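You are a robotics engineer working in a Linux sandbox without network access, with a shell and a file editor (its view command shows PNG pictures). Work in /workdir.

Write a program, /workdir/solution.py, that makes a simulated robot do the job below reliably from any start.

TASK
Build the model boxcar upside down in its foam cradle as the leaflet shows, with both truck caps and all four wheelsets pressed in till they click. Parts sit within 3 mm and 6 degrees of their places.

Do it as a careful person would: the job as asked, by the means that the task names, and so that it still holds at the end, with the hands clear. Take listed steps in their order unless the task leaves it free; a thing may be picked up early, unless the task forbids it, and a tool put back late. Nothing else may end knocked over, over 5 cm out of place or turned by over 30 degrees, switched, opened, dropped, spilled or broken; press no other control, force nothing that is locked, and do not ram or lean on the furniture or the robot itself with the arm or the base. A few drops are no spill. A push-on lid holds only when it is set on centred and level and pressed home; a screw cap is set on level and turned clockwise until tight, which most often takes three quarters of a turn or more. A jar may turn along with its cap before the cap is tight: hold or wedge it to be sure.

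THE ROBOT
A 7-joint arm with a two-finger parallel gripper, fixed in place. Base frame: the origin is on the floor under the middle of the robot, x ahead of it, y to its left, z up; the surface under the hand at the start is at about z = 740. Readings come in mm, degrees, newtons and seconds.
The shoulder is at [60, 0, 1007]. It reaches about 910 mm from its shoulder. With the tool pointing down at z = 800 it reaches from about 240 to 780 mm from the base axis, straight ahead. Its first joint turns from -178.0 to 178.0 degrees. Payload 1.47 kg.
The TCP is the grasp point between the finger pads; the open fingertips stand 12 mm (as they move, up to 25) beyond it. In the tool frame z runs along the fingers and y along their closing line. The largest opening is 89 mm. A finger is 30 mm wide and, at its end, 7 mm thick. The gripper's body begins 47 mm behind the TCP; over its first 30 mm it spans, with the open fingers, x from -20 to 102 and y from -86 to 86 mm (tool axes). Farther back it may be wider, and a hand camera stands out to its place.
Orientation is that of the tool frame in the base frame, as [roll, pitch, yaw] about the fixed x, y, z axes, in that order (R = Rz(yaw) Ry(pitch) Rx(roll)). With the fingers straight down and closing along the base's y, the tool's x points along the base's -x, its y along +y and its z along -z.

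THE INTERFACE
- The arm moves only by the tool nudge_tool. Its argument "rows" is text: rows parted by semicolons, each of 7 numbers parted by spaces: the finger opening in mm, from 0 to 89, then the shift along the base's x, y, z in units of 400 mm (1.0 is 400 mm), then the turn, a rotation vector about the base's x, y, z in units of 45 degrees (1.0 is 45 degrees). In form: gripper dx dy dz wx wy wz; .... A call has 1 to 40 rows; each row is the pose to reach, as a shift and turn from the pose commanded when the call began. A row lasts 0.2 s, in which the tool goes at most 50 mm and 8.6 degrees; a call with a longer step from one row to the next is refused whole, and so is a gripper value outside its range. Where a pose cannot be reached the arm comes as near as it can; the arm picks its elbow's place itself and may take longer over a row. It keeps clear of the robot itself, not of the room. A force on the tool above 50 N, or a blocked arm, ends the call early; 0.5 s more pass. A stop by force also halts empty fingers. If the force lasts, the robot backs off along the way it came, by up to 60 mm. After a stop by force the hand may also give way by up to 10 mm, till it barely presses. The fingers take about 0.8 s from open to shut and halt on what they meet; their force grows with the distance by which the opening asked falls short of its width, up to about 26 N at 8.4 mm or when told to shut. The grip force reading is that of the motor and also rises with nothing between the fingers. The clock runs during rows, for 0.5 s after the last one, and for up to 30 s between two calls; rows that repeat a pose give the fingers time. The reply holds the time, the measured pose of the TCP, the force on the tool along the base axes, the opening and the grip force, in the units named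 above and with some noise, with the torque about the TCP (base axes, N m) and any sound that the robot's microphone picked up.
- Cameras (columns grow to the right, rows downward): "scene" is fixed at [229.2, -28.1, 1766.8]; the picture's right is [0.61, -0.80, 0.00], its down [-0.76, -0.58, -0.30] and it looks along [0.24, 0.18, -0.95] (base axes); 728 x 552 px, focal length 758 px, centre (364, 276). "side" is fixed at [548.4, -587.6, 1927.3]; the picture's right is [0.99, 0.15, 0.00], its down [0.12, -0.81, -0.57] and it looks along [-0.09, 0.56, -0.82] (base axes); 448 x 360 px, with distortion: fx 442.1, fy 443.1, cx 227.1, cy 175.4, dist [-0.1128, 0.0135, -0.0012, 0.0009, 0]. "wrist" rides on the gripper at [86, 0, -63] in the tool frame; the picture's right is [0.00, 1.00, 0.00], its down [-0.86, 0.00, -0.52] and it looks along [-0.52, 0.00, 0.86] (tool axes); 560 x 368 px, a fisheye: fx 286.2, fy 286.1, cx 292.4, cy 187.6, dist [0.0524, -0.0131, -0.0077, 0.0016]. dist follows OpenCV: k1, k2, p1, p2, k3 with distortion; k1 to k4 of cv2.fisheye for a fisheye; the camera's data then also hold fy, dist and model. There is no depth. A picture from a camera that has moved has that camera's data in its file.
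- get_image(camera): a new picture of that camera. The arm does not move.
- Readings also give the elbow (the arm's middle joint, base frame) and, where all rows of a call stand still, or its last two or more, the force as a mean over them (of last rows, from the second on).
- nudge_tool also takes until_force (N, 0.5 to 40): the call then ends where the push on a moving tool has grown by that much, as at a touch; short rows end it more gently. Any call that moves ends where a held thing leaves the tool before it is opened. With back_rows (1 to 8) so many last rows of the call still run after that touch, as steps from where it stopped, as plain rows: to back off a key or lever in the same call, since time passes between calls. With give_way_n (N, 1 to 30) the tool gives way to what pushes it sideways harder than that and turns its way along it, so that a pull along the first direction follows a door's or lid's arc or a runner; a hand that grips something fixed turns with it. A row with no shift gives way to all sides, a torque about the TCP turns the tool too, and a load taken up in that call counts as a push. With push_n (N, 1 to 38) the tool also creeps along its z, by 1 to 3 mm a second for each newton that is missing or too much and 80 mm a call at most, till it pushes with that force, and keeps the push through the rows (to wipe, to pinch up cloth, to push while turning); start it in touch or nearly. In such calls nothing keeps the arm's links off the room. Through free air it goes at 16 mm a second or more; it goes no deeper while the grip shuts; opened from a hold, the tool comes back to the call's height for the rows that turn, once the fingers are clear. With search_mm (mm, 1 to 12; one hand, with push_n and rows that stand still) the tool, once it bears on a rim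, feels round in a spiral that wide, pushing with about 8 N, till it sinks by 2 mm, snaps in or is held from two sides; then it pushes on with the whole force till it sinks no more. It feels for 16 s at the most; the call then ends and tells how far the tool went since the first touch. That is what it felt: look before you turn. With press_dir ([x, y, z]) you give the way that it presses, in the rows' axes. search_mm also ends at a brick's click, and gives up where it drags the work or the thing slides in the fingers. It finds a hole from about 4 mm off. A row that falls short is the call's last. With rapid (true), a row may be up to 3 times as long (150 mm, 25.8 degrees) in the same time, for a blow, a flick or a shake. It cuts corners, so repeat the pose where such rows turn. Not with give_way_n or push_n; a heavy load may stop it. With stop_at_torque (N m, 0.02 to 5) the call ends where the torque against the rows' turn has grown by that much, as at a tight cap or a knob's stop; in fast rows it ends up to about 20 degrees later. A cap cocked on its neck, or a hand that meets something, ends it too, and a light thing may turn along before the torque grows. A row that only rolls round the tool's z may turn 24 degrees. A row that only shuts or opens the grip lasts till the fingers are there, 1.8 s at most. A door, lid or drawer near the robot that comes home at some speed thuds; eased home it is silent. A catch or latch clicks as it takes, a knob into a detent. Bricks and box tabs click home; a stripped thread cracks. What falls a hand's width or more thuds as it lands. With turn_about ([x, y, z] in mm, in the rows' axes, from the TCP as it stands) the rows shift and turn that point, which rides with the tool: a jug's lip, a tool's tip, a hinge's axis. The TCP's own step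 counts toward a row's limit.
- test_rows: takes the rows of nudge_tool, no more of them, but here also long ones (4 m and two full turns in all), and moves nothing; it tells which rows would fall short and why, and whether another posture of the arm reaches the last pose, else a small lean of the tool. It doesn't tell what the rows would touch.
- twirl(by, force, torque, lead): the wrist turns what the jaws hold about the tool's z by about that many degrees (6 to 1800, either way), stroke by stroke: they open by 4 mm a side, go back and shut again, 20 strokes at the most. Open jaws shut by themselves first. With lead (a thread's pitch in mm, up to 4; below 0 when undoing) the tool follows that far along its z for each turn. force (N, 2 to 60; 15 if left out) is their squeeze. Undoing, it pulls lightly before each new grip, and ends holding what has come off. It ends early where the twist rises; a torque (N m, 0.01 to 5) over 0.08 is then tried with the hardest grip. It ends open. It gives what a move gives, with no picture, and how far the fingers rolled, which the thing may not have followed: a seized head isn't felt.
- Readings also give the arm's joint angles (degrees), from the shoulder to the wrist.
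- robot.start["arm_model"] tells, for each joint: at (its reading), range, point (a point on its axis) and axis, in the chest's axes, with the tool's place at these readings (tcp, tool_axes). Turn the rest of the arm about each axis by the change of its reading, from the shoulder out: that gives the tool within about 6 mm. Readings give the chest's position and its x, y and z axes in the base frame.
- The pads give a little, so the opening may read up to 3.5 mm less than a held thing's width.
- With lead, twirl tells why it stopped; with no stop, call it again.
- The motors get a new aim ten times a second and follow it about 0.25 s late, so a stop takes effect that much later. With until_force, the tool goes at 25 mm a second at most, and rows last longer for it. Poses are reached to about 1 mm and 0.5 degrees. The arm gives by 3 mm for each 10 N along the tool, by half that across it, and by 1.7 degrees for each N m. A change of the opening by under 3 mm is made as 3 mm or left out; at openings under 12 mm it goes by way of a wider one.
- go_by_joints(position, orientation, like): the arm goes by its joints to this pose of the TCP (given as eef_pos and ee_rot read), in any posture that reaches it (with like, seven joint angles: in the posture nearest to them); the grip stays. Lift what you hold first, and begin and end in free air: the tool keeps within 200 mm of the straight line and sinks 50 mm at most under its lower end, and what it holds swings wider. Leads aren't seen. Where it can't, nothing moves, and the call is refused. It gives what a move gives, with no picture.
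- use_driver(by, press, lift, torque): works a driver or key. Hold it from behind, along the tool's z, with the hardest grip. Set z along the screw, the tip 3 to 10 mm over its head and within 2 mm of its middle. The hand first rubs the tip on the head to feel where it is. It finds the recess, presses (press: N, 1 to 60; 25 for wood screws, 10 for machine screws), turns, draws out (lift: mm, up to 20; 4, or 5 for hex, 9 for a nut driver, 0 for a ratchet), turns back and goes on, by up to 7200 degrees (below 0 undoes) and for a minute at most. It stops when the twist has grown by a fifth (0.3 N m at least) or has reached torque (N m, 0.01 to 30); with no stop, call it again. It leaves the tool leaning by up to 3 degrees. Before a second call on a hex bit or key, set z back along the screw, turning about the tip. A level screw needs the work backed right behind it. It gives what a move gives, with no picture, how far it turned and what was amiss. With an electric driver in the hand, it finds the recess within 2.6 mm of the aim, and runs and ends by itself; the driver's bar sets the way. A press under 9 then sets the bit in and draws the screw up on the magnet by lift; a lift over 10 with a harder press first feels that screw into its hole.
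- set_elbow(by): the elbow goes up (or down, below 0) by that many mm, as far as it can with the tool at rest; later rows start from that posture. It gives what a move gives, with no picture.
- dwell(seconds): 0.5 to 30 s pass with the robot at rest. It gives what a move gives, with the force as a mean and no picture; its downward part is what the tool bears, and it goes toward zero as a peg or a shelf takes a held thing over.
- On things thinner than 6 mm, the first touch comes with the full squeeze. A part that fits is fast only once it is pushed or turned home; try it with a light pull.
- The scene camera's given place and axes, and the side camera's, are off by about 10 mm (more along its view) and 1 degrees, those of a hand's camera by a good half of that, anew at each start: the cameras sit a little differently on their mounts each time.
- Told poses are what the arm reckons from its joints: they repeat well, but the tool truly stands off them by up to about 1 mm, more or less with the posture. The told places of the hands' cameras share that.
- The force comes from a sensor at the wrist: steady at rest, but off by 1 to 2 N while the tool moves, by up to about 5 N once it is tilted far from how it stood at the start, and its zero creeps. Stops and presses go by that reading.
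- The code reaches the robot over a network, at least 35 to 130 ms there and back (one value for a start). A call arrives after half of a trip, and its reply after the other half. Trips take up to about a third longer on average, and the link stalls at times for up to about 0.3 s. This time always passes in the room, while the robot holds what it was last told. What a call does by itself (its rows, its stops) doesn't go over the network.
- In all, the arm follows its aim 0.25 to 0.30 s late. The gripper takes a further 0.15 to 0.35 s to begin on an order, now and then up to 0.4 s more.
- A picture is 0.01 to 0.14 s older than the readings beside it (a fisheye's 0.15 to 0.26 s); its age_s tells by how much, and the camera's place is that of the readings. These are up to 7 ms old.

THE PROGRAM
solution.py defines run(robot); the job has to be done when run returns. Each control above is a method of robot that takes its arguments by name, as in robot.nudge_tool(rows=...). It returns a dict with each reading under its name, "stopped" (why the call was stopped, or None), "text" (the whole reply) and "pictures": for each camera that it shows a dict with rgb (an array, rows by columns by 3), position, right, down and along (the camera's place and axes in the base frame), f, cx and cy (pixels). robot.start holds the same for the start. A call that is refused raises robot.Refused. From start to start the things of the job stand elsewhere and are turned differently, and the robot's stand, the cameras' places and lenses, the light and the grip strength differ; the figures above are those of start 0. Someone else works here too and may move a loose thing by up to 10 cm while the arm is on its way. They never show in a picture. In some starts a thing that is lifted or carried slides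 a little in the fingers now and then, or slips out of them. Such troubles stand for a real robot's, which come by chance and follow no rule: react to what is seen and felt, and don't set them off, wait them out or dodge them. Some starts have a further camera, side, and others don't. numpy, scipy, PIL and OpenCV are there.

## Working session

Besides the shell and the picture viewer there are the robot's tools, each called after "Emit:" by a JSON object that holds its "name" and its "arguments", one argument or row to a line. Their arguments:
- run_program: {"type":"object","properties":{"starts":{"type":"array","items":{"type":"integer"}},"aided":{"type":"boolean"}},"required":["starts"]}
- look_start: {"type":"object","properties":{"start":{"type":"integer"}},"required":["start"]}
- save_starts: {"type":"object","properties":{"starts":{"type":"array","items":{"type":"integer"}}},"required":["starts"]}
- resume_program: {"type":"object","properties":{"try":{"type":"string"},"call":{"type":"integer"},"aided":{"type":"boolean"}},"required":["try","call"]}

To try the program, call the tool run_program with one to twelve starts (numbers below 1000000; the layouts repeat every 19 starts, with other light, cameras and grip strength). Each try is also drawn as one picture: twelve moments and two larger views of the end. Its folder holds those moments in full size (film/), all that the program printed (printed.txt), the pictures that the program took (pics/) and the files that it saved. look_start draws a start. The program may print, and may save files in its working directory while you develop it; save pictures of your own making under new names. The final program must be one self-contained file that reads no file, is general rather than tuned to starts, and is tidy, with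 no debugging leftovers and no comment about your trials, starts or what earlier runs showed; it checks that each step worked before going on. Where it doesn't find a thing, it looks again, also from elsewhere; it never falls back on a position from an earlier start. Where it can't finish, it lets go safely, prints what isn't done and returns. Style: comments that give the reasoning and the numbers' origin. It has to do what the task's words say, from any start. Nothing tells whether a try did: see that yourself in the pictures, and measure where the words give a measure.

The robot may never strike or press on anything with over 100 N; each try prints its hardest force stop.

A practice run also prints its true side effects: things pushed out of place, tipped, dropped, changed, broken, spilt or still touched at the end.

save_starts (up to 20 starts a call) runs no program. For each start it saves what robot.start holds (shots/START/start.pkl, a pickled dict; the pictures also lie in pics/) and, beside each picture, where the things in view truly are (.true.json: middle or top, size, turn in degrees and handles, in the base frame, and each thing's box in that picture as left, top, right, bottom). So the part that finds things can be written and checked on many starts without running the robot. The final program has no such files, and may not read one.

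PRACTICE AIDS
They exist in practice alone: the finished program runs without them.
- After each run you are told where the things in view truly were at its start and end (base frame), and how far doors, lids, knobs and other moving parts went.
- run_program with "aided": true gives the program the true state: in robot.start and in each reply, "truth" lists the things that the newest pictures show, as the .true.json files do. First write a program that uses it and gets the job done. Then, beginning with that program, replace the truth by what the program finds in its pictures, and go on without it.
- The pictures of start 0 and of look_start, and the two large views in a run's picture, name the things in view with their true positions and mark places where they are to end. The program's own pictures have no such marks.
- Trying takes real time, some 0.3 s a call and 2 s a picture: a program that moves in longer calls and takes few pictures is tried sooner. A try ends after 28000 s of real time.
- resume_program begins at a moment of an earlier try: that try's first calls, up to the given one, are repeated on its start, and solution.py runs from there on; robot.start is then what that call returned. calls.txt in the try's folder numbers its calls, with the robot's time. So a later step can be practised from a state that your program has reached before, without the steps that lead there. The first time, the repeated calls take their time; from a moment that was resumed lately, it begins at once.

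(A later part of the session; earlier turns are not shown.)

Emit:
{"name": "run_program", "arguments": {
  "starts": [512,513,514,515,516,517,518,519,520,521,522,523]
}}

```text
start 512: the program ran to its end; ended at 1082 s after 572 calls; force stops 0; side effects: none; picture: runs/057_start512/film.png
truly, at the start (base frame, mm): steel weight middle [271.0, 543.0, 744.0], turned 51.0 degrees; underframe middle [353.0, 301.0, 746.0], turned 129.0 degrees; knuckle coupler middle [346.0, 461.0, 745.0], turned -19.0 degrees; truck frame middle [652.0, 144.0, 748.0], turned 113.0 degrees; knuckle coupler middle [330.0, 412.0, 745.0], turned -51.0 degrees; truck frame middle [806.0, 112.0, 748.0], turned 177.0 degrees; truck cap middle [269.0, 421.0, 745.0], turned 79.0 degrees; wheelset middle [719.0, 188.0, 750.0], turned -8.0 degrees; wheelset middle [540.0, 181.0, 751.0], turned 103.0 degrees; truck cap middle [395.0, 499.0, 745.0], turned 63.0 degrees; wheelset middle [596.0, 217.0, 750.0], turned 176.0 degrees; wheelset middle [473.0, 169.0, 750.0], turned -151.0 degrees; boxcar body middle [495.0, 340.0, 785.0], turned -45.0 degrees; boxcar leaflet middle [589.0, 438.0, 885.0], turned -45.0 degrees; wheelset holder middle [594.0, 85.0, 743.0], turned -45.0 degrees
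truly, at the end (base frame, mm): steel weight middle [496.0, 340.0, 808.0], turned -45.0 degrees; underframe middle [496.0, 340.0, 810.0], turned 135.0 degrees; knuckle coupler middle [426.0, 410.0, 813.0], turned 135.0 degrees; truck frame middle [439.0, 396.0, 819.0], turned 135.0 degrees; knuckle coupler middle [566.0, 271.0, 813.0], turned -44.0 degrees; truck frame middle [552.0, 284.0, 819.0], turned 135.0 degrees; truck cap middle [439.0, 397.0, 822.0], turned 67.0 degrees; wheelset middle [539.0, 297.0, 822.0], turned -45.0 degrees; wheelset middle [426.0, 409.0, 822.0], turned -45.0 degrees; truck cap middle [552.0, 284.0, 822.0], turned -71.0 degrees; wheelset middle [564.0, 271.0, 822.0], turned 134.0 degrees; wheelset middle [452.0, 384.0, 822.0], turned -45.0 degrees; boxcar leaflet middle [589.0, 438.0, 885.0], turned -45.0 degrees; boxcar body middle [496.0, 340.0, 785.0], turned -45.0 degrees; wheelset holder middle [594.0, 85.0, 743.0], turned -45.0 degrees
The steel weight has slipped out of the hand and is looked for.
The boxcar is built.

start 513: the program ran to its end; ended at 900 s after 499 calls; force stops 0; side effects: none; picture: runs/057_start513/film.png
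truly, at the start (base frame, mm): steel weight middle [290.0, 265.0, 744.0], turned 55.0 degrees; underframe middle [389.0, 155.0, 746.0], turned -44.0 degrees; knuckle coupler middle [296.0, 353.0, 745.0], turned 63.0 degrees; truck frame middle [711.0, 74.0, 748.0], turned -12.0 degrees; knuckle coupler middle [243.0, 385.0, 745.0], turned 44.0 degrees; truck frame middle [472.0, -42.0, 748.0], turned -61.0 degrees; truck cap middle [416.0, 206.0, 745.0], turned 50.0 degrees; wheelset middle [803.0, 37.0, 750.0], turned 28.0 degrees; wheelset middle [610.0, 55.0, 750.0], turned -15.0 degrees; truck cap middle [347.0, 441.0, 745.0], turned -160.0 degrees; wheelset middle [677.0, -58.0, 750.0], turned 41.0 degrees; wheelset middle [566.0, -132.0, 750.0], turned -158.0 degrees; hinge middle [183.0, 658.0, 1101.0], turned -37.0 degrees; boxcar body middle [495.0, 198.0, 785.0], turned -45.0 degrees
truly, at the end (base frame, mm): steel weight middle [496.0, 199.0, 808.0], turned 135.0 degrees; underframe middle [496.0, 198.0, 810.0], turned -45.0 degrees; knuckle coupler middle [566.0, 129.0, 813.0], turned -45.0 degrees; truck frame middle [553.0, 142.0, 819.0], turned -45.0 degrees; knuckle coupler middle [426.0, 268.0, 813.0], turned 134.0 degrees; truck frame middle [439.0, 255.0, 819.0], turned -44.0 degrees; truck cap middle [439.0, 255.0, 822.0], turned -39.0 degrees; wheelset middle [540.0, 155.0, 822.0], turned -45.0 degrees; wheelset middle [565.0, 130.0, 822.0], turned 135.0 degrees; truck cap middle [553.0, 142.0, 822.0], turned -145.0 degrees; wheelset middle [452.0, 242.0, 822.0], turned 136.0 degrees; wheelset middle [427.0, 268.0, 822.0], turned -44.0 degrees; boxcar leaflet middle [569.0, 304.0, 885.0], turned -44.0 degrees; boxcar body middle [496.0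, 198.0, 785.0], turned -45.0 degrees; wheelset holder middle [594.0, -56.0, 743.0], turned -45.0 degrees
The boxcar is built.

start 514: the program ran to its end; ended at 1265 s after 664 calls; force stops 0; side effects: none; picture: runs/057_start514/film.png
truly, at the start (base frame, mm): steel weight middle [318.0, 576.0, 744.0], turned -127.0 degrees; underframe middle [291.0, 287.0, 746.0], turned 162.0 degrees; knuckle coupler middle [69.0, 479.0, 745.0], turned 9.0 degrees; truck frame middle [567.0, 172.0, 748.0], turned 101.0 degrees; knuckle coupler middle [193.0, 568.0, 745.0], turned 155.0 degrees; truck frame middle [431.0, 74.0, 748.0], turned 124.0 degrees; truck cap middle [84.0, 424.0, 745.0], turned -176.0 degrees; wheelset middle [380.0, 136.0, 750.0], turned 16.0 degrees; wheelset middle [543.0, -9.0, 750.0], turned 58.0 degrees; truck cap middle [116.0, 626.0, 745.0], turned -66.0 degrees; wheelset middle [620.0, 54.0, 750.0], turned -150.0 degrees; wheelset middle [517.0, 222.0, 750.0], turned 131.0 degrees; boxcar body middle [389.0, 375.0, 785.0], turned -45.0 degrees; boxcar leaflet middle [542.0, 414.0, 885.0], turned -45.0 degrees
truly, at the end (base frame, mm): steel weight middle [389.0, 375.0, 808.0], turned -45.0 degrees; underframe middle [388.0, 376.0, 810.0], turned 135.0 degrees; knuckle coupler middle [319.0, 445.0, 813.0], turned 135.0 degrees; truck frame middle [332.0, 432.0, 819.0], turned 135.0 degrees; knuckle coupler middle [458.0, 306.0, 813.0], turned -45.0 degrees; truck frame middle [444.0, 318.0, 819.0], turned 136.0 degrees; truck cap middle [332.0, 432.0, 822.0], turned 152.0 degrees; wheelset middle [320.0, 445.0, 822.0], turned 135.0 degrees; wheelset middle [345.0, 419.0, 822.0], turned 135.0 degrees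; truck cap middle [445.0, 319.0, 822.0], turned -105.0 degrees; wheelset middle [457.0, 306.0, 822.0], turned -44.0 degrees; wheelset middle [432.0, 331.0, 822.0], turned 136.0 degrees; boxcar body middle [389.0, 375.0, 785.0], turned -45.0 degrees; boxcar leaflet middle [542.0, 414.0, 885.0], turned -45.0 degrees; wheelset holder middle [488.0, 120.0, 743.0], turned -45.0 degrees
The steel weight has slipped out of the hand and is looked for.
The steel weight has slipped out of the hand and is looked for.
The boxcar is built.

start 515: the program ran to its end; ended at 903 s after 484 calls; force stops 0; side effects: none; picture: runs/057_start515/film.png
truly, at the start (base frame, mm): steel weight middle [343.0, 503.0, 744.0], turned 165.0 degrees; underframe middle [276.0, 288.0, 746.0], turned -50.0 degrees; knuckle coupler middle [270.0, 466.0, 745.0], turned -154.0 degrees; truck frame middle [762.0, 106.0, 748.0], turned 103.0 degrees; knuckle coupler middle [171.0, 419.0, 745.0], turned -136.0 degrees; truck frame middle [748.0, -17.0, 748.0], turned 86.0 degrees; truck cap middle [183.0, 284.0, 745.0], turned 168.0 degrees; wheelset middle [508.0, 19.0, 752.0], turned 90.0 degrees; wheelset middle [454.0, 60.0, 750.0], turned -149.0 degrees; truck cap middle [128.0, 358.0, 745.0], turned -30.0 degrees; wheelset middle [514.0, -56.0, 752.0], turned -31.0 degrees; wheelset middle [601.0, 17.0, 750.0], turned -169.0 degrees; coach bolt middle [-41.0, 614.0, 1109.0], turned -18.0 degrees; hinge middle [148.0, 693.0, 1101.0], turned -37.0 degrees
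truly, at the end (base frame, mm): steel weight middle [461.0, 234.0, 808.0], turned 135.0 degrees; underframe middle [460.0, 234.0, 810.0], turned -45.0 degrees; knuckle coupler middle [530.0, 164.0, 813.0], turned -45.0 degrees; truck frame middle [517.0, 177.0, 819.0], turned 137.0 degrees; knuckle coupler middle [391.0, 304.0, 813.0], turned 136.0 degrees; truck frame middle [404.0, 290.0, 819.0], turned 137.0 degrees; truck cap middle [404.0, 290.0, 822.0], turned 139.0 degrees; wheelset middle [417.0, 278.0, 822.0], turned 137.0 degrees; wheelset middle [391.0, 303.0, 822.0], turned -43.0 degrees; truck cap middle [517.0, 177.0, 822.0], turned -94.0 degrees; wheelset middle [504.0, 190.0, 822.0], turned 137.0 degrees; wheelset middle [530.0, 165.0, 822.0], turned 136.0 degrees; boxcar leaflet middle [574.0, 306.0, 885.0], turned -47.0 degrees; boxcar body middle [461.0, 234.0, 785.0], turned -45.0 degrees; wheelset holder middle [570.0, -51.0, 743.0], turned -47.0 degrees
The boxcar is built.

start 516: the program ran to its end; ended at 1136 s after 619 calls; force stops 0; side effects: boxcar leaflet on the floor; picture: runs/057_start516/film.png
truly, at the start (base frame, mm): steel weight middle [416.0, 544.0, 744.0], turned -109.0 degrees; underframe middle [422.0, 193.0, 746.0], turned 138.0 degrees; knuckle coupler middle [317.0, 438.0, 745.0], turned 170.0 degrees; truck frame middle [557.0, 177.0, 748.0], turned 132.0 degrees; knuckle coupler middle [434.0, 295.0, 745.0], turned 97.0 degrees; truck frame middle [739.0, 75.0, 748.0], turned -105.0 degrees; truck cap middle [194.0, 471.0, 745.0], turned 114.0 degrees; wheelset middle [655.0, -80.0, 750.0], turned 140.0 degrees; wheelset middle [786.0, 197.0, 750.0], turned -39.0 degrees; truck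 cap middle [392.0, 455.0, 745.0], turned -31.0 degrees; wheelset middle [745.0, -36.0, 750.0], turned 68.0 degrees; wheelset middle [880.0, 111.0, 750.0], turned 32.0 degrees; boxcar body middle [530.0, 304.0, 785.0], turned -45.0 degrees; hinge middle [218.0, 764.0, 1101.0], turned -37.0 degrees; boxcar leaflet middle [627.0, 396.0, 885.0], turned -45.0 degrees
truly, at the end (base frame, mm): steel weight middle [531.0, 305.0, 808.0], turned -45.0 degrees; underframe middle [531.0, 305.0, 810.0], turned 135.0 degrees; knuckle coupler middle [461.0, 375.0, 813.0], turned 134.0 degrees; truck frame middle [587.0, 248.0, 819.0], turned 135.0 degrees; knuckle coupler middle [601.0, 235.0, 813.0], turned -45.0 degrees; truck frame middle [474.0, 362.0, 819.0], turned -47.0 degrees; truck cap middle [587.0, 248.0, 822.0], turned 114.0 degrees; wheelset middle [486.0, 349.0, 822.0], turned -47.0 degrees; wheelset middle [600.0, 236.0, 822.0], turned 135.0 degrees; truck cap middle [474.0, 362.0, 822.0], turned -52.0 degrees; wheelset middle [461.0, 375.0, 822.0], turned 133.0 degrees; wheelset middle [574.0, 261.0, 822.0], turned 135.0 degrees; boxcar body middle [531.0, 305.0, 785.0], turned -45.0 degrees; wheelset holder middle [629.0, 50.0, 743.0], turned -45.0 degrees
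The wheelset has slipped out of the hand and is looked for.
The wheelset has slipped out of the hand and is looked for.
The boxcar is built.

start 517: the program ran to its end; ended at 929 s after 521 calls; force stops 0; side effects: none; picture: runs/057_start517/film.png
truly, at the start (base frame, mm): steel weight middle [240.0, 423.0, 744.0], turned -42.0 degrees; underframe middle [375.0, 251.0, 746.0], turned -52.0 degrees; knuckle coupler middle [347.0, 184.0, 745.0], turned 148.0 degrees; truck frame middle [759.0, -90.0, 748.0], turned 43.0 degrees; knuckle coupler middle [362.0, 391.0, 745.0], turned 115.0 degrees; truck frame middle [547.0, -43.0, 748.0], turned -149.0 degrees; truck cap middle [282.0, 462.0, 745.0], turned -96.0 degrees; wheelset middle [509.0, 98.0, 750.0], turned 77.0 degrees; wheelset middle [485.0, 31.0, 750.0], turned 77.0 degrees; truck cap middle [374.0, 487.0, 745.0], turned -47.0 degrees; wheelset middle [716.0, -155.0, 750.0], turned 125.0 degrees; wheelset middle [789.0, 121.0, 750.0], turned -173.0 degrees; coach bolt middle [29.0, 614.0, 1109.0], turned -18.0 degrees; hinge middle [218.0, 693.0, 1101.0], turned -37.0 degrees
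truly, at the end (base frame, mm): steel weight middle [532.0, 234.0, 808.0], turned -45.0 degrees; underframe middle [531.0, 234.0, 810.0], turned -45.0 degrees; knuckle coupler middle [462.0, 303.0, 813.0], turned 135.0 degrees; truck frame middle [588.0, 177.0, 819.0], turned 135.0 degrees; knuckle coupler middle [601.0, 164.0, 813.0], turned -45.0 degrees; truck frame middle [475.0, 290.0, 819.0], turned -44.0 degrees; truck cap middle [588.0, 177.0, 822.0], turned -168.0 degrees; wheelset middle [575.0, 190.0, 822.0], turned 135.0 degrees; wheelset middle [488.0, 278.0, 822.0], turned 135.0 degrees; truck cap middle [475.0, 290.0, 822.0], turned -61.0 degrees; wheelset middle [462.0, 303.0, 822.0], turned 136.0 degrees; wheelset middle [601.0, 165.0, 822.0], turned 135.0 degrees; boxcar leaflet middle [630.0, 334.0, 885.0], turned -45.0 degrees; boxcar body middle [532.0, 233.0, 785.0], turned -45.0 degrees; wheelset holder middle [629.0, -21.0, 743.0], turned -45.0 degrees
The boxcar is built.

start 518: the program ran to its end; ended at 849 s after 481 calls; force stops 0; side effects: none; picture: runs/057_start518/film.png
truly, at the start (base frame, mm): steel weight middle [597.0, 409.0, 744.0], turned -87.0 degrees; underframe middle [372.0, 210.0, 746.0], turned 78.0 degrees; knuckle coupler middle [425.0, 54.0, 745.0], turned 131.0 degrees; truck frame middle [635.0, -291.0, 748.0], turned 101.0 degrees; knuckle coupler middle [457.0, 135.0, 745.0], turned -121.0 degrees; truck frame middle [534.0, -162.0, 748.0], turned 113.0 degrees; truck cap middle [419.0, 368.0, 745.0], turned -22.0 degrees; wheelset middle [421.0, -154.0, 752.0], turned -102.0 degrees; wheelset middle [368.0, -64.0, 750.0], turned 39.0 degrees; truck cap middle [405.0, 430.0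, 745.0], turned 174.0 degrees; wheelset middle [519.0, -283.0, 750.0], turned 98.0 degrees; wheelset middle [668.0, -201.0, 750.0], turned 44.0 degrees; coach bolt middle [455.0, 713.0, 1109.0], turned -63.0 degrees
truly, at the end (base frame, mm): steel weight middle [541.0, 90.0, 808.0], turned -90.0 degrees; underframe middle [541.0, 91.0, 810.0], turned 90.0 degrees; knuckle coupler middle [541.0, -8.0, 813.0], turned -90.0 degrees; truck frame middle [541.0, 11.0, 819.0], turned 90.0 degrees; knuckle coupler middle [542.0, 189.0, 813.0], turned 89.0 degrees; truck frame middle [541.0, 170.0, 819.0], turned 89.0 degrees; truck cap middle [541.0, 170.0, 822.0], turned -54.0 degrees; wheelset middle [541.0, 188.0, 822.0], turned -91.0 degrees; wheelset middle [540.0, 152.0, 822.0], turned 89.0 degrees; truck cap middle [541.0, 10.0, 822.0], turned 116.0 degrees; wheelset middle [541.0, 29.0, 822.0], turned 90.0 degrees; wheelset middle [541.0, -7.0, 822.0], turned 90.0 degrees; boxcar leaflet middle [664.0, 62.0, 885.0], turned -89.0 degrees; boxcar body middle [541.0, 90.0, 785.0], turned -90.0 degrees; wheelset holder middle [438.0, -157.0, 743.0], turned -89.0 degrees
The truck cap has slipped out of the hand and is looked for.
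The boxcar is built.

start 519: the program ran to its end; ended at 836 s after 454 calls; force stops 0; side effects: none; picture: runs/057_start519/film.png
truly, at the start (base frame, mm): steel weight middle [296.0, 554.0, 744.0], turned -89.0 degrees; underframe middle [274.0, 225.0, 746.0], turned 136.0 degrees; knuckle coupler middle [322.0, 262.0, 745.0], turned -51.0 degrees; truck frame middle [697.0, -10.0, 748.0], turned -45.0 degrees; knuckle coupler middle [235.0, 422.0, 745.0], turned -156.0 degrees; truck frame middle [556.0, 138.0, 748.0], turned 168.0 degrees; truck cap middle [154.0, 474.0, 745.0], turned -157.0 degrees; wheelset middle [686.0, 107.0, 750.0], turned 0.0 degrees; wheelset middle [595.0, -19.0, 750.0], turned 111.0 degrees; truck cap middle [386.0, 61.0, 745.0], turned 55.0 degrees; wheelset middle [482.0, -40.0, 750.0], turned 107.0 degrees; wheelset middle [416.0, 118.0, 752.0], turned -129.0 degrees; hinge middle [112.0, 729.0, 1101.0], turned -37.0 degrees
truly, at the end (base frame, mm): steel weight middle [425.0, 270.0, 808.0], turned 135.0 degrees; underframe middle [425.0, 270.0, 810.0], turned 135.0 degrees; knuckle coupler middle [495.0, 200.0, 813.0], turned -45.0 degrees; truck frame middle [481.0, 213.0, 819.0], turned 133.0 degrees; knuckle coupler middle [355.0, 339.0, 813.0], turned 135.0 degrees; truck frame middle [368.0, 326.0, 819.0], turned -46.0 degrees; truck cap middle [481.0, 213.0, 822.0], turned 135.0 degrees; wheelset middle [469.0, 226.0, 822.0], turned -46.0 degrees; wheelset middle [381.0, 313.0, 822.0], turned 134.0 degrees; truck cap middle [368.0, 326.0, 822.0], turned 85.0 degrees; wheelset middle [356.0, 339.0, 822.0], turned 134.0 degrees; wheelset middle [493.0, 200.0, 822.0], turned -47.0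 degrees; boxcar leaflet middle [516.0, 368.0, 885.0], turned -44.0 degrees; boxcar body middle [425.0, 270.0, 785.0], turned -45.0 degrees; wheelset holder middle [477.0, 65.0, 743.0], turned -45.0 degrees
The boxcar is built.

start 520: the program ran to its end; ended at 991 s after 518 calls; force stops 0; side effects: none; picture: runs/057_start520/film.png
truly, at the start (base frame, mm): steel weight middle [320.0, 397.0, 744.0], turned 142.0 degrees; underframe middle [438.0, 110.0, 746.0], turned 138.0 degrees; knuckle coupler middle [318.0, 226.0, 745.0], turned 26.0 degrees; truck frame middle [643.0, 10.0, 748.0], turned 59.0 degrees; knuckle coupler middle [282.0, 310.0, 745.0], turned -57.0 degrees; truck frame middle [867.0, 38.0, 748.0], turned 157.0 degrees; truck cap middle [231.0, 198.0, 745.0], turned -161.0 degrees; wheelset middle [431.0, 10.0, 750.0], turned 96.0 degrees; wheelset middle [726.0, -44.0, 750.0], turned -101.0 degrees; truck cap middle [393.0, 324.0, 745.0], turned -1.0 degrees; wheelset middle [763.0, -4.0, 750.0], turned 31.0 degrees; wheelset middle [585.0, -150.0, 750.0], turned -136.0 degrees; hinge middle [218.0, 623.0, 1101.0], turned -37.0 degrees; coach bolt middle [29.0, 544.0, 1109.0], turned -18.0 degrees
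truly, at the end (base frame, mm): steel weight middle [532.0, 163.0, 808.0], turned 135.0 degrees; underframe middle [531.0, 163.0, 810.0], turned 135.0 degrees; knuckle coupler middle [601.0, 94.0, 813.0], turned -45.0 degrees; truck frame middle [475.0, 220.0, 819.0], turned -46.0 degrees; knuckle coupler middle [462.0, 233.0, 813.0], turned 135.0 degrees; truck frame middle [588.0, 107.0, 819.0], turned 135.0 degrees; truck cap middle [475.0, 220.0, 822.0], turned -175.0 degrees; wheelset middle [488.0, 207.0, 822.0], turned 134.0 degrees; wheelset middle [463.0, 232.0, 822.0], turned -45.0 degrees; truck cap middle [588.0, 106.0, 822.0], turned 59.0 degrees; wheelset middle [601.0, 94.0, 822.0], turned -45.0 degrees; wheelset middle [575.0, 120.0, 822.0], turned -45.0 degrees; boxcar leaflet middle [611.0, 263.0, 885.0], turned -44.0 degrees; boxcar body middle [531.0, 163.0, 785.0], turned -45.0 degrees; wheelset holder middle [629.0, -92.0, 743.0], turned -45.0 degrees
The underframe has slipped out of the hand and is looked for.
The wheelset has slipped out of the hand and is looked for.
The boxcar is built.

start 521: the program ran to its end; ended at 928 s after 476 calls; force stops 0; side effects: none; picture: runs/057_start521/film.png
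truly, at the start (base frame, mm): steel weight middle [297.0, 341.0, 744.0], turned -129.0 degrees; underframe middle [326.0, 132.0, 746.0], turned -34.0 degrees; knuckle coupler middle [186.0, 295.0, 745.0], turned 41.0 degrees; truck frame middle [603.0, 83.0, 748.0], turned -61.0 degrees; knuckle coupler middle [361.0, 346.0, 745.0], turned -132.0 degrees; truck frame middle [757.0, 146.0, 748.0], turned -142.0 degrees; truck cap middle [453.0, 137.0, 745.0], turned 109.0 degrees; wheelset middle [626.0, -151.0, 750.0], turned 58.0 degrees; wheelset middle [498.0, 94.0, 750.0], turned -70.0 degrees; truck cap middle [168.0, 344.0, 745.0], turned -175.0 degrees; wheelset middle [723.0, -12.0, 750.0], turned -89.0 degrees; wheelset middle [675.0, -15.0, 751.0], turned 68.0 degrees; boxcar leaflet middle [526.0, 358.0, 885.0], turned -44.0 degrees; boxcar body middle [460.0, 233.0, 785.0], turned -45.0 degrees
truly, at the end (base frame, mm): steel weight middle [461.0, 234.0, 808.0], turned -45.0 degrees; underframe middle [460.0, 234.0, 810.0], turned -45.0 degrees; knuckle coupler middle [391.0, 303.0, 813.0], turned 135.0 degrees; truck frame middle [404.0, 290.0, 819.0], turned 136.0 degrees; knuckle coupler middle [530.0, 164.0, 813.0], turned -45.0 degrees; truck frame middle [517.0, 177.0, 819.0], turned -45.0 degrees; truck cap middle [517.0, 177.0, 822.0], turned -172.0 degrees; wheelset middle [417.0, 278.0, 822.0], turned 136.0 degrees; wheelset middle [391.0, 303.0, 822.0], turned 136.0 degrees; truck cap middle [404.0, 290.0, 822.0], turned 154.0 degrees; wheelset middle [530.0, 165.0, 822.0], turned -45.0 degrees; wheelset middle [505.0, 190.0, 822.0], turned -45.0 degrees; boxcar leaflet middle [526.0, 358.0, 885.0], turned -44.0 degrees; boxcar body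 middle [461.0, 234.0, 785.0], turned -45.0 degrees; wheelset holder middle [559.0, -21.0, 743.0], turned -45.0 degrees
The boxcar is built.

start 522: the program ran to its end; ended at 940 s after 515 calls; force stops 0; side effects: none; picture: runs/057_start522/film.png
truly, at the start (base frame, mm): steel weight middle [215.0, 385.0, 744.0], turned 35.0 degrees; underframe middle [351.0, 184.0, 746.0], turned -46.0 degrees; knuckle coupler middle [295.0, 339.0, 745.0], turned 67.0 degrees; truck frame middle [475.0, 50.0, 748.0], turned 149.0 degrees; knuckle coupler middle [247.0, 497.0, 745.0], turned 60.0 degrees; truck frame middle [709.0, 16.0, 748.0], turned -18.0 degrees; truck cap middle [341.0, 598.0, 745.0], turned 36.0 degrees; wheelset middle [601.0, 153.0, 750.0], turned 27.0 degrees; wheelset middle [768.0, 214.0, 750.0], turned -90.0 degrees; truck cap middle [187.0, 580.0, 745.0], turned -123.0 degrees; wheelset middle [455.0, 170.0, 752.0], turned -163.0 degrees; wheelset middle [559.0, -37.0, 750.0], turned 42.0 degrees; hinge middle [148.0, 764.0, 1101.0], turned -37.0 degrees; boxcar body middle [460.0, 304.0, 785.0], turned -45.0 degrees; boxcar leaflet middle [554.0, 398.0, 885.0], turned -44.0 degrees
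truly, at the end (base frame, mm): steel weight middle [460.0, 305.0, 808.0], turned 135.0 degrees; underframe middle [460.0, 305.0, 810.0], turned -45.0 degrees; knuckle coupler middle [390.0, 375.0, 813.0], turned 136.0 degrees; truck frame middle [404.0, 362.0, 819.0], turned 136.0 degrees; knuckle coupler middle [530.0, 236.0, 813.0], turned -44.0 degrees; truck frame middle [516.0, 249.0, 819.0], turned 136.0 degrees; truck cap middle [403.0, 362.0, 822.0], turned 8.0 degrees; wheelset middle [504.0, 261.0, 822.0], turned -44.0 degrees; wheelset middle [529.0, 236.0, 822.0], turned -44.0 degrees; truck cap middle [517.0, 248.0, 822.0], turned -169.0 degrees; wheelset middle [391.0, 374.0, 822.0], turned 136.0 degrees; wheelset middle [416.0, 349.0, 822.0], turned 135.0 degrees; boxcar leaflet middle [554.0, 398.0, 885.0], turned -44.0 degrees; boxcar body middle [460.0, 305.0, 785.0], turned -45.0 degrees; wheelset holder middle [518.0, 119.0, 743.0], turned -45.0 degrees
The boxcar is built.

start 523: the program ran to its end; ended at 827 s after 455 calls; force stops 0; side effects: none; picture: runs/057_start523/film.png
truly, at the start (base frame, mm): steel weight middle [317.0, 541.0, 744.0], turned -171.0 degrees; underframe middle [476.0, 372.0, 746.0], turned -45.0 degrees; knuckle coupler middle [453.0, 552.0, 745.0], turned 127.0 degrees; truck frame middle [658.0, 62.0, 748.0], turned 33.0 degrees; knuckle coupler middle [380.0, 360.0, 745.0], turned -46.0 degrees; truck frame middle [772.0, -23.0, 748.0], turned -164.0 degrees; truck cap middle [367.0, 467.0, 745.0], turned 110.0 degrees; wheelset middle [868.0, 158.0, 750.0], turned 114.0 degrees; wheelset middle [752.0, 249.0, 750.0], turned -85.0 degrees; truck cap middle [438.0, 335.0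, 745.0], turned -36.0 degrees; wheelset middle [757.0, 163.0, 750.0], turned 175.0 degrees; wheelset middle [599.0, 230.0, 750.0], turned -160.0 degrees; boxcar body middle [601.0, 375.0, 785.0], turned -45.0 degrees; boxcar leaflet middle [701.0, 475.0, 885.0], turned -45.0 degrees
truly, at the end (base frame, mm): steel weight middle [602.0, 375.0, 808.0], turned 135.0 degrees; underframe middle [601.0, 375.0, 810.0], turned -45.0 degrees; knuckle coupler middle [671.0, 305.0, 813.0], turned -45.0 degrees; truck frame middle [545.0, 432.0, 819.0], turned 135.0 degrees; knuckle coupler middle [532.0, 446.0, 813.0], turned 135.0 degrees; truck frame middle [657.0, 319.0, 819.0], turned 135.0 degrees; truck cap middle [658.0, 318.0, 822.0], turned 78.0 degrees; wheelset middle [670.0, 306.0, 822.0], turned 135.0 degrees; wheelset middle [645.0, 331.0, 822.0], turned -45.0 degrees; truck cap middle [545.0, 432.0, 822.0], turned -41.0 degrees; wheelset middle [532.0, 445.0, 822.0], turned -45.0 degrees; wheelset middle [558.0, 419.0, 822.0], turned -45.0 degrees; boxcar leaflet middle [701.0, 475.0, 885.0], turned -45.0 degrees; boxcar body middle [601.0, 375.0, 785.0], turned -45.0 degrees; wheelset holder middle [700.0, 120.0, 743.0], turned -45.0 degrees
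The boxcar is built.
```

View /workdir/runs/057_start516/film.png

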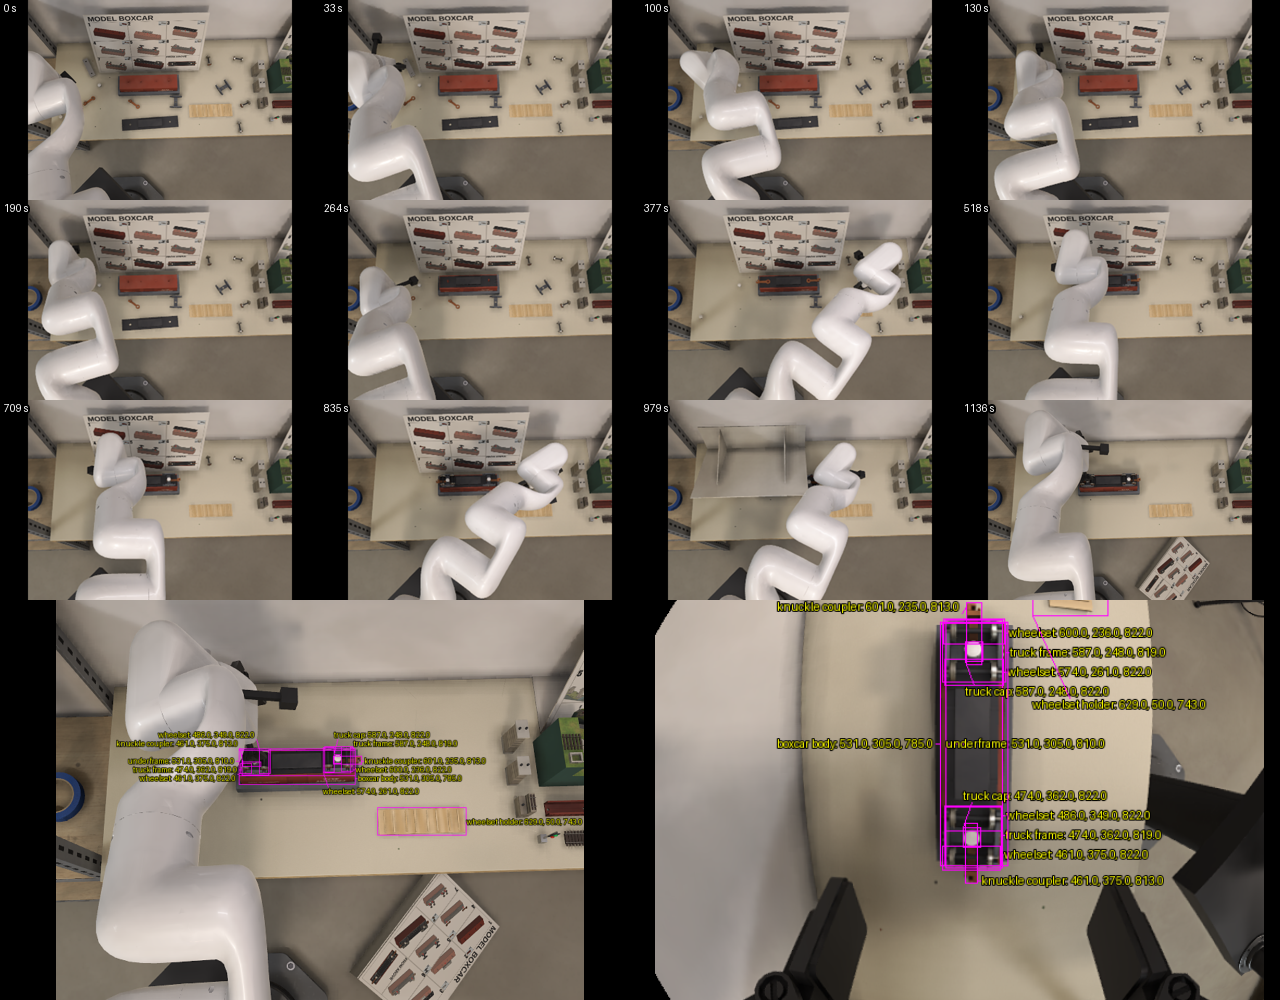

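```bash
cd /workdir; cmp solution.py v/final_057.py && echo same; ls runs/057_start516/pics | wc -l; ls runs/057_start516/pics | head -6; cat runs/057_start516/pics/$(ls runs/057_start516/pics | grep json | sed -n 8p); grep -v -E "nudge_tool|test_rows" runs/057_start516/calls.txt | awk '{printf "%s:%d ", $1,$2}'
```

```text
same
196
000_scene.json
000_scene.png
000_side.json
000_side.png
000_wrist.json
000_wrist.png
{"position": [256.1, 422.0, 1008.4], "right": [0.6998, -0.7143, -0.002], "down": [-0.7005, -0.6866, 0.1946], "along": [-0.1403, -0.1348, -0.9809], "f": 286.2, "cx": 292.4, "cy": 187.6, "fy": 286.1, "dist": [0.0524, -0.0131, -0.0077, 0.0016], "model": "fisheye", "age_s": 0.198}4:7 7:10 10:16 19:33 22:35 25:38 28:40 29:41 32:44 33:45 36:47 40:85 41:90 49:108 53:117 68:147 72:154 86:179 95:199 98:202 101:205 108:215 112:219 121:238 124:240 127:243 134:256 138:264 147:281 150:284 157:296 161:301 176:329 185:350 188:353 195:365 199:370 208:393 211:396 214:399 221:411 225:420 239:446 248:463 251:467 258:478 262:489 271:505 274:508 281:518 295:546 304:565 307:568 310:571 317:582 330:608 334:617 344:640 347:644 354:654 369:677 373:684 382:706 385:710 388:713 391:717 398:727 412:753 416:761 422:776 426:781 429:787 433:796 444:820 448:828 449:833 452:835 458:849 462:857 465:860 468:864 475:874 489:896 493:903 504:921 507:927 521:953 530:973 544:1001 545:1002 548:1006 551:1008 554:1022 555:1023 558:1026 561:1029 565:1047 575:1060 579:1065 588:1084 591:1087 598:1098 612:1124 615:1131 619:1136 
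```

```bash
cd /workdir && cat src/g_pilot.py
```

```text
# ---------------------------------------------------------------- ways over the bench

class Thing:
    """A part of the kit where it was last seen. It is askew unless it stands upright on the table.

    It is sure once pictures from several sides have told how it lies; not sure (False) once there
    is reason for doubt; and neither (None) while it has just been seen from above.
    """

    def __init__(self, kind, T, score=1.0, fitted=False):
        self.kind, self.T, self.score, self.fitted = kind, T, score, fitted
        self.askew, self.sure = False, None

    def middle(self):
        return apply(self.T, self.kind.middle)

    def blocks(self):
        return placed(self.T, blocks_of(self.kind.shape))

    def overlaps(self, other):
        """Whether the two can't both be there. Parts may lie on the holder."""
        if (self.kind is HOLDER) != (other.kind is HOLDER):
            return False
        twins = self.kind is other.kind and norm(self.middle() - other.middle()) < 10
        return twins or clearance(self.blocks(), other.blocks()) < -3


class Bench:
    """What is known of the workplace."""

    def __init__(self, body):
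        self.set_body(body)
        self.leaflet = None
        self.things = []
        self.balks = []  # the tool's poses for the grasps and pulls that came to nothing

    def set_body(self, body):
        # The wall is on the far side from the robot.
        if apply(inv(body), SHOULDER)[1] > 0:
            body = body @ flat(yaw=180)
        self.body, self.frame = body, body @ flat(z=-BODY_HEIGHT)
        self.level = self.frame[2, 3]
        xs, ys = (np.arange(low + 5, high, 15.0) for low, high in zip(TABLE_LOW, TABLE_HIGH))
        self.cells = apply(self.frame, grid_of(xs, ys))
        self.unseen = np.ones(self.cells.shape[:2])

    def leaflet_blocks(self):
        if self.leaflet is None:  # till it is measured, all the room behind the cradle is its own
            return leaflet_blocks(self.frame @ flat(y=45), spare=120)
        return leaflet_blocks(self.leaflet)

    def fixed_blocks(self, posts=True):
        room = np.vstack([[TABLE_TOP], CRADLE if posts else CRADLE[:2], SURROUNDINGS, FURNITURE])
        return np.vstack([placed(self.frame, room), self.leaflet_blocks()])

    def blocks(self, without=()):
        return np.vstack([self.fixed_blocks()] + [t.blocks() for t in self.things if t not in without])

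    def loose(self, kind):
        return [thing for thing in self.things if thing.kind is kind and not thing.fitted]

    def forget(self, thing):
        self.things = [other for other in self.things if other is not thing]

    def balked(self, tool):
        """How often the tool has been near this pose (within 25 mm or degrees) to no avail."""
        return sum(norm(untwist(inv(balk) @ tool)) < 25 for balk in self.balks)

    def over_table(self, points, margin=0.0):
        xy = apply(inv(self.frame), points)[..., :2]
        return (xy > TABLE_LOW + margin).all(-1) & (xy < TABLE_HIGH - margin).all(-1)


def least(values, floor):
    """The least of the values, or None as soon as one is under the floor."""
    result = np.inf
    for value in values:
        if value < floor:
            return None
        result = min(result, value)
    return result


class Pilot:
    """Takes the hand, and what it holds, from place to place without touching anything."""

    # With the TCP 72 mm up, the fingertips and a held part pass over all that lies on the table.
    HEIGHTS = (72, 90, 110, 135, 170, 220)

    def __init__(self, arm, bench):
        self.arm, self.bench = arm, bench
        self.held, self.in_hand = None, None  # the thing, and its pose in the tool's frame

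    def gap(self, posture, opening, obstacles):
        moving = posture.blocks(opening)
        if self.held:
            moving = np.vstack([moving, placed(posture.tool @ self.in_hand, blocks_of(self.held.kind.shape))])
        return clearance(moving, obstacles)

    def raised(self, T, height):
        return shifted(T, max(0.0, self.bench.level + height - T[2, 3]) * UP)

    def ways(self, start, goal):
        """Lists of corners, straight over or by way of the bench's front, the best first."""
        def plumb(T):
            """The tool swung upright under the wrist."""
            return pose((T[:3, 3] - 247 * T[:3, 2]) * [1, 1, 0] + T[2, 3] * UP, downward(swing_and_heading(T)[1]))

        def in_front(T, height, y, upright):
            """Two corners: forward from T, as it is or swinging upright, and from there to the height."""
            x, _, z = apply(inv(self.bench.frame), T[:3, 3])
            return [pose(apply(self.bench.frame, (np.clip(x, -250, 250), y, level)), turned[:3, :3])
                    for level, turned in ((z, plumb(T) if upright else T), (height, plumb(T)))]

        def cost(corners):
            # A part is carried low, so that it has not far to fall.
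            places = np.array([T[:3, 3] for T in [start] + corners])
            heights = (places[1:, 2] + places[:-1, 2]) / 2 - self.bench.level
            return norm(np.diff(places, axis=0)) @ (heights - 45 if self.held else np.ones(len(heights)))

        ways = []
        for height in self.HEIGHTS:
            first, last = self.raised(start, height), self.raised(goal, height)
            ways += [[first, last, goal], [first, plumb(first), plumb(last), last, goal]]
            for y, upright in itertools.product((-85, -140), (True, False)):
                leave, enter = in_front(first, height, y, upright), in_front(last, height, y, upright)[::-1]
                ways += [[first, *between, last, goal] for between in (enter, leave, leave + enter)]
        return sorted(ways, key=cost)

    def route(self, goal, opening):
        """The rows of the best way that is clear and in reach, or None."""
        arm, obstacles = self.arm, self.bench.blocks(without=[self.held])
        start = Posture(arm.aim)
        first, above, last = (self.gap(Posture(T), opening, obstacles)
                              for T in (arm.aim, self.raised(arm.aim, self.HEIGHTS[0]), goal))
        if last < 0:
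            return None

        def gap_at(T):
            """A start that seems to be within something is forgiven, but less so with each millimetre from it."""
            posture, forgiven = Posture(T), max(0.0, -first - norm((T - arm.aim)[:3, 3]) / 5)
            return self.gap(posture, opening, obstacles) + forgiven if posture.sound or not start.sound else -np.inf

        tight, refused = min(12.0, max(0.0, min(first, above)) - 1, last - 1), 0
        for corners in self.ways(arm.aim, goal):
            rows = []
            for a, b in zip([arm.aim] + corners, corners):
                if np.allclose(a, b, atol=1e-3):
                    continue
                wound = None if rows else arm.wound
                # The hand turns only with 12 mm to spare; it enters and leaves a tight spot straight and slowly.
                turns = norm(untwist(inv(a) @ b)[3:]) > 8
                gap = least(map(gap_at, stride(a, b, 10, wound)), 12 if turns else tight)
                if gap is None:
                    break
                rows += stride(a, b, 32 if gap >= 12 else 14, wound) + [b]  # the repeat keeps the corner from being cut
            else:
                if not rows or arm.can_follow(rows):
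                    return rows + [goal]
                refused += 1
                if refused == 3:
                    break
        return None

    def travel(self, goal, opening=None):
        """Goes there by a clear way, if there is one, and tells whether it arrived."""
        arm = self.arm
        for _ in range(3):
            self.raise_elbow()
            rows = self.route(goal, arm.width if opening is None else min(opening, arm.width))
            if rows is None:
                return False
            if opening is not None and opening < arm.opening:
                arm.jaws(opening)
            if arm.follow(rows):
                if opening is not None and opening != arm.opening:
                    arm.jaws(opening)
                return True
            # The robot tells of a lost part up to a call late, which is no reason to stay.
            if self.held or "left the tool" not in str(arm.stopped):
                break
        return False

    def raise_elbow(self):
        """The arm lets its elbow drift sideways, but ways are planned for an elbow that is up."""
        if abs(cross(UP, Posture(self.arm.tool).outward) @ (self.arm.elbow - SHOULDER)) > 45:
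            self.arm.note(self.arm.robot.set_elbow(by=100))

    def leave_shelving(self):
        """The hand may start among the shelves, its camera tucked behind their post. It feels its way out."""
        arm, frame = self.arm, self.bench.frame
        for _ in range(16):
            x, y, _ = apply(inv(frame), arm.aim[:3, 3])
            if x > -250:
                return
            away = frame[:3, :3] @ (x - SHELF_POST[0], y - SHELF_POST[1], 0)
            if norm(away) < 160 and away @ arm.aim[:3, 0] < 0:  # the post is within the camera's reach
                way = unit(unit(away) - arm.aim[:3, 0])
            elif y > -150 and x < -320:  # the arm swings round the post
                way = cross(Posture(arm.aim).outward, UP)
            else:
                way = frame[:3, 0]
            if arm.feel(30 * way, 5, 2):
                arm.go(shifted(arm.aim, 12 * unit(unit(arm.force * [1, 1, 0]) - 0.5 * way)), 4)

    def viewpoints(self, point, distance, heading=None, side=UP):
        """Poses that show this point, best first: from that side, with the camera towards that heading."""
        camera = self.arm.mount.T[:3, 3]
        wish = swing_and_heading(self.arm.aim)[1] if heading is None else heading
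        outward = np.cross(unit((point - SHOULDER) * [1, 1, 0]), UP)
        options = []
        for turn, pitch, lean in itertools.product(range(0, 360, 30), (0, 20), (0, 15, 30)):
            axes = Rotation.from_rotvec(lean * outward, degrees=True).as_matrix()
            axes = axes @ downward(wish + turn) @ spin("y", pitch)
            for aside in (0,) if side is UP else (0, -25, 25):
                # The fingers leave the picture free from -6 to 43 degrees off the tool's z.
                sight = axes @ spin("x", aside) @ spin("y", -20) @ UP
                slant = np.degrees(np.arccos(min(1, -sight @ side)))
                cost = slant + 0.3 * lean + abs(wrap(turn)) * (0.05 if heading is None else 0.5)
                options.append((cost, pose(point - distance * sight - axes @ camera, axes)))
        obstacles = self.bench.blocks(without=[self.held])
        for _, T in sorted(options, key=lambda option: option[0]):
            posture = Posture(T)
            if posture.sound and abs(posture.wind) < 135 and self.gap(posture, 89, obstacles) > 20:
                yield T

    def look_at(self, point, distance, heading=None, side=UP):
        """A picture of this point from about so far away, or None where the hand can't get to see it."""
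        for T in itertools.islice(self.viewpoints(point, distance, heading, side), 4):
            if self.travel(T, 89):
                return self.arm.look()
        return None
```

```bash
cd /workdir; cmp solution.py v/final_057.py && echo same; ls runs/057_start516/ runs/057_start516/film; sed -n 440,550p runs/057_start516/calls.txt | cut -c1-220; cat runs/057_start516/printed.txt
```

```text
same
runs/057_start516/:
calls.txt
film
film.png
pics
printed.txt
solution.py

runs/057_start516/film:
00_0s.png
01_33s.png
02_100s.png
03_130s.png
04_190s.png
05_264s.png
06_377s.png
07_518s.png
08_709s.png
09_835s.png
10_979s.png
11_1136s.png
440 811.7 s nudge_tool
441 814.3 s nudge_tool
442 815.7 s nudge_tool
443 817.5 s nudge_tool
444 820.1 s set_elbow
445 820.2 s test_rows
446 826.6 s nudge_tool
447 828.6 s nudge_tool
448 828.7 s get_image
449 833.7 s set_elbow
450 833.8 s test_rows
451 835.0 s nudge_tool
452 835.0 s get_image
453 839.7 s nudge_tool
454 840.9 s nudge_tool
455 845.1 s nudge_tool
456 846.7 s nudge_tool
457 848.3 s nudge_tool
458 849.3 s set_elbow
459 849.6 s test_rows
460 856.0 s nudge_tool
461 857.0 s nudge_tool
462 857.0 s get_image
463 859.5 s nudge_tool
464 860.5 s nudge_tool
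465 860.6 s get_image
466 862.9 s nudge_tool
467 863.9 s nudge_tool
468 864.0 s get_image
469 868.0 s nudge_tool
470 869.6 s nudge_tool
471 871.4 s nudge_tool
472 871.5 s test_rows
473 872.7 s nudge_tool
474 874.5 s nudge_tool
475 874.5 s get_image
476 875.6 s test_rows
477 877.6 s nudge_tool
478 879.0 s nudge_tool
479 882.7 s nudge_tool
480 884.0 s nudge_tool
481 885.4 s nudge_tool
482 886.8 s nudge_tool
483 888.2 s nudge_tool
484 889.6 s nudge_tool
485 892.2 s nudge_tool
486 893.6 s test_rows
487 894.8 s nudge_tool
488 896.8 s nudge_tool
489 896.9 s get_image
490 897.9 s test_rows
491 901.3 s nudge_tool
492 903.1 s nudge_tool
493 903.1 s get_image
494 905.5 s nudge_tool
495 906.7 s nudge_tool
496 910.9 s nudge_tool
497 912.9 s nudge_tool
498 914.5 s nudge_tool
499 914.6 s test_rows
500 917.1 s nudge_tool
501 917.2 s test_rows
502 919.4 s nudge_tool
503 921.6 s nudge_tool
504 921.7 s get_image
505 925.2 s test_rows
506 927.1 s nudge_tool
507 927.2 s get_image
508 932.4 s nudge_tool
509 933.6 s nudge_tool
510 937.8 s nudge_tool
511 939.6 s nudge_tool
512 941.2 s nudge_tool
513 941.3 s test_rows
514 943.6 s nudge_tool
515 946.7 s nudge_tool
516 948.2 s nudge_tool
517 950.0 s nudge_tool
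518 950.1 s test_rows
519 951.3 s nudge_tool
520 953.3 s nudge_tool
521 953.4 s get_image
522 958.4 s nudge_tool
523 959.6 s nudge_tool
524 963.8 s nudge_tool
525 965.6 s nudge_tool
526 967.1 s nudge_tool
527 967.5 s test_rows
528 972.6 s nudge_tool
529 973.6 s nudge_tool
530 973.7 s get_image
531 975.1 s test_rows
532 978.5 s nudge_tool
533 981.6 s nudge_tool
534 983.2 s nudge_tool
535 985.0 s nudge_tool
536 985.1 s test_rows
537 987.1 s nudge_tool
538 990.5 s nudge_tool
539 990.6 s test_rows
540 994.0 s nudge_tool
541 994.1 s test_rows
542 999.1 s nudge_tool
543 1001.8 s nudge_tool
544 1001.8 s get_image
545 1002.9 s set_elbow
546 1002.9 s test_rows
547 1005.9 s nudge_tool
548 1006.0 s get_image
549 1006.1 s test_rows
550 1008.5 s nudge_tool
The wheelset has slipped out of the hand and is looked for.
The wheelset has slipped out of the hand and is looked for.
The boxcar is built.
```

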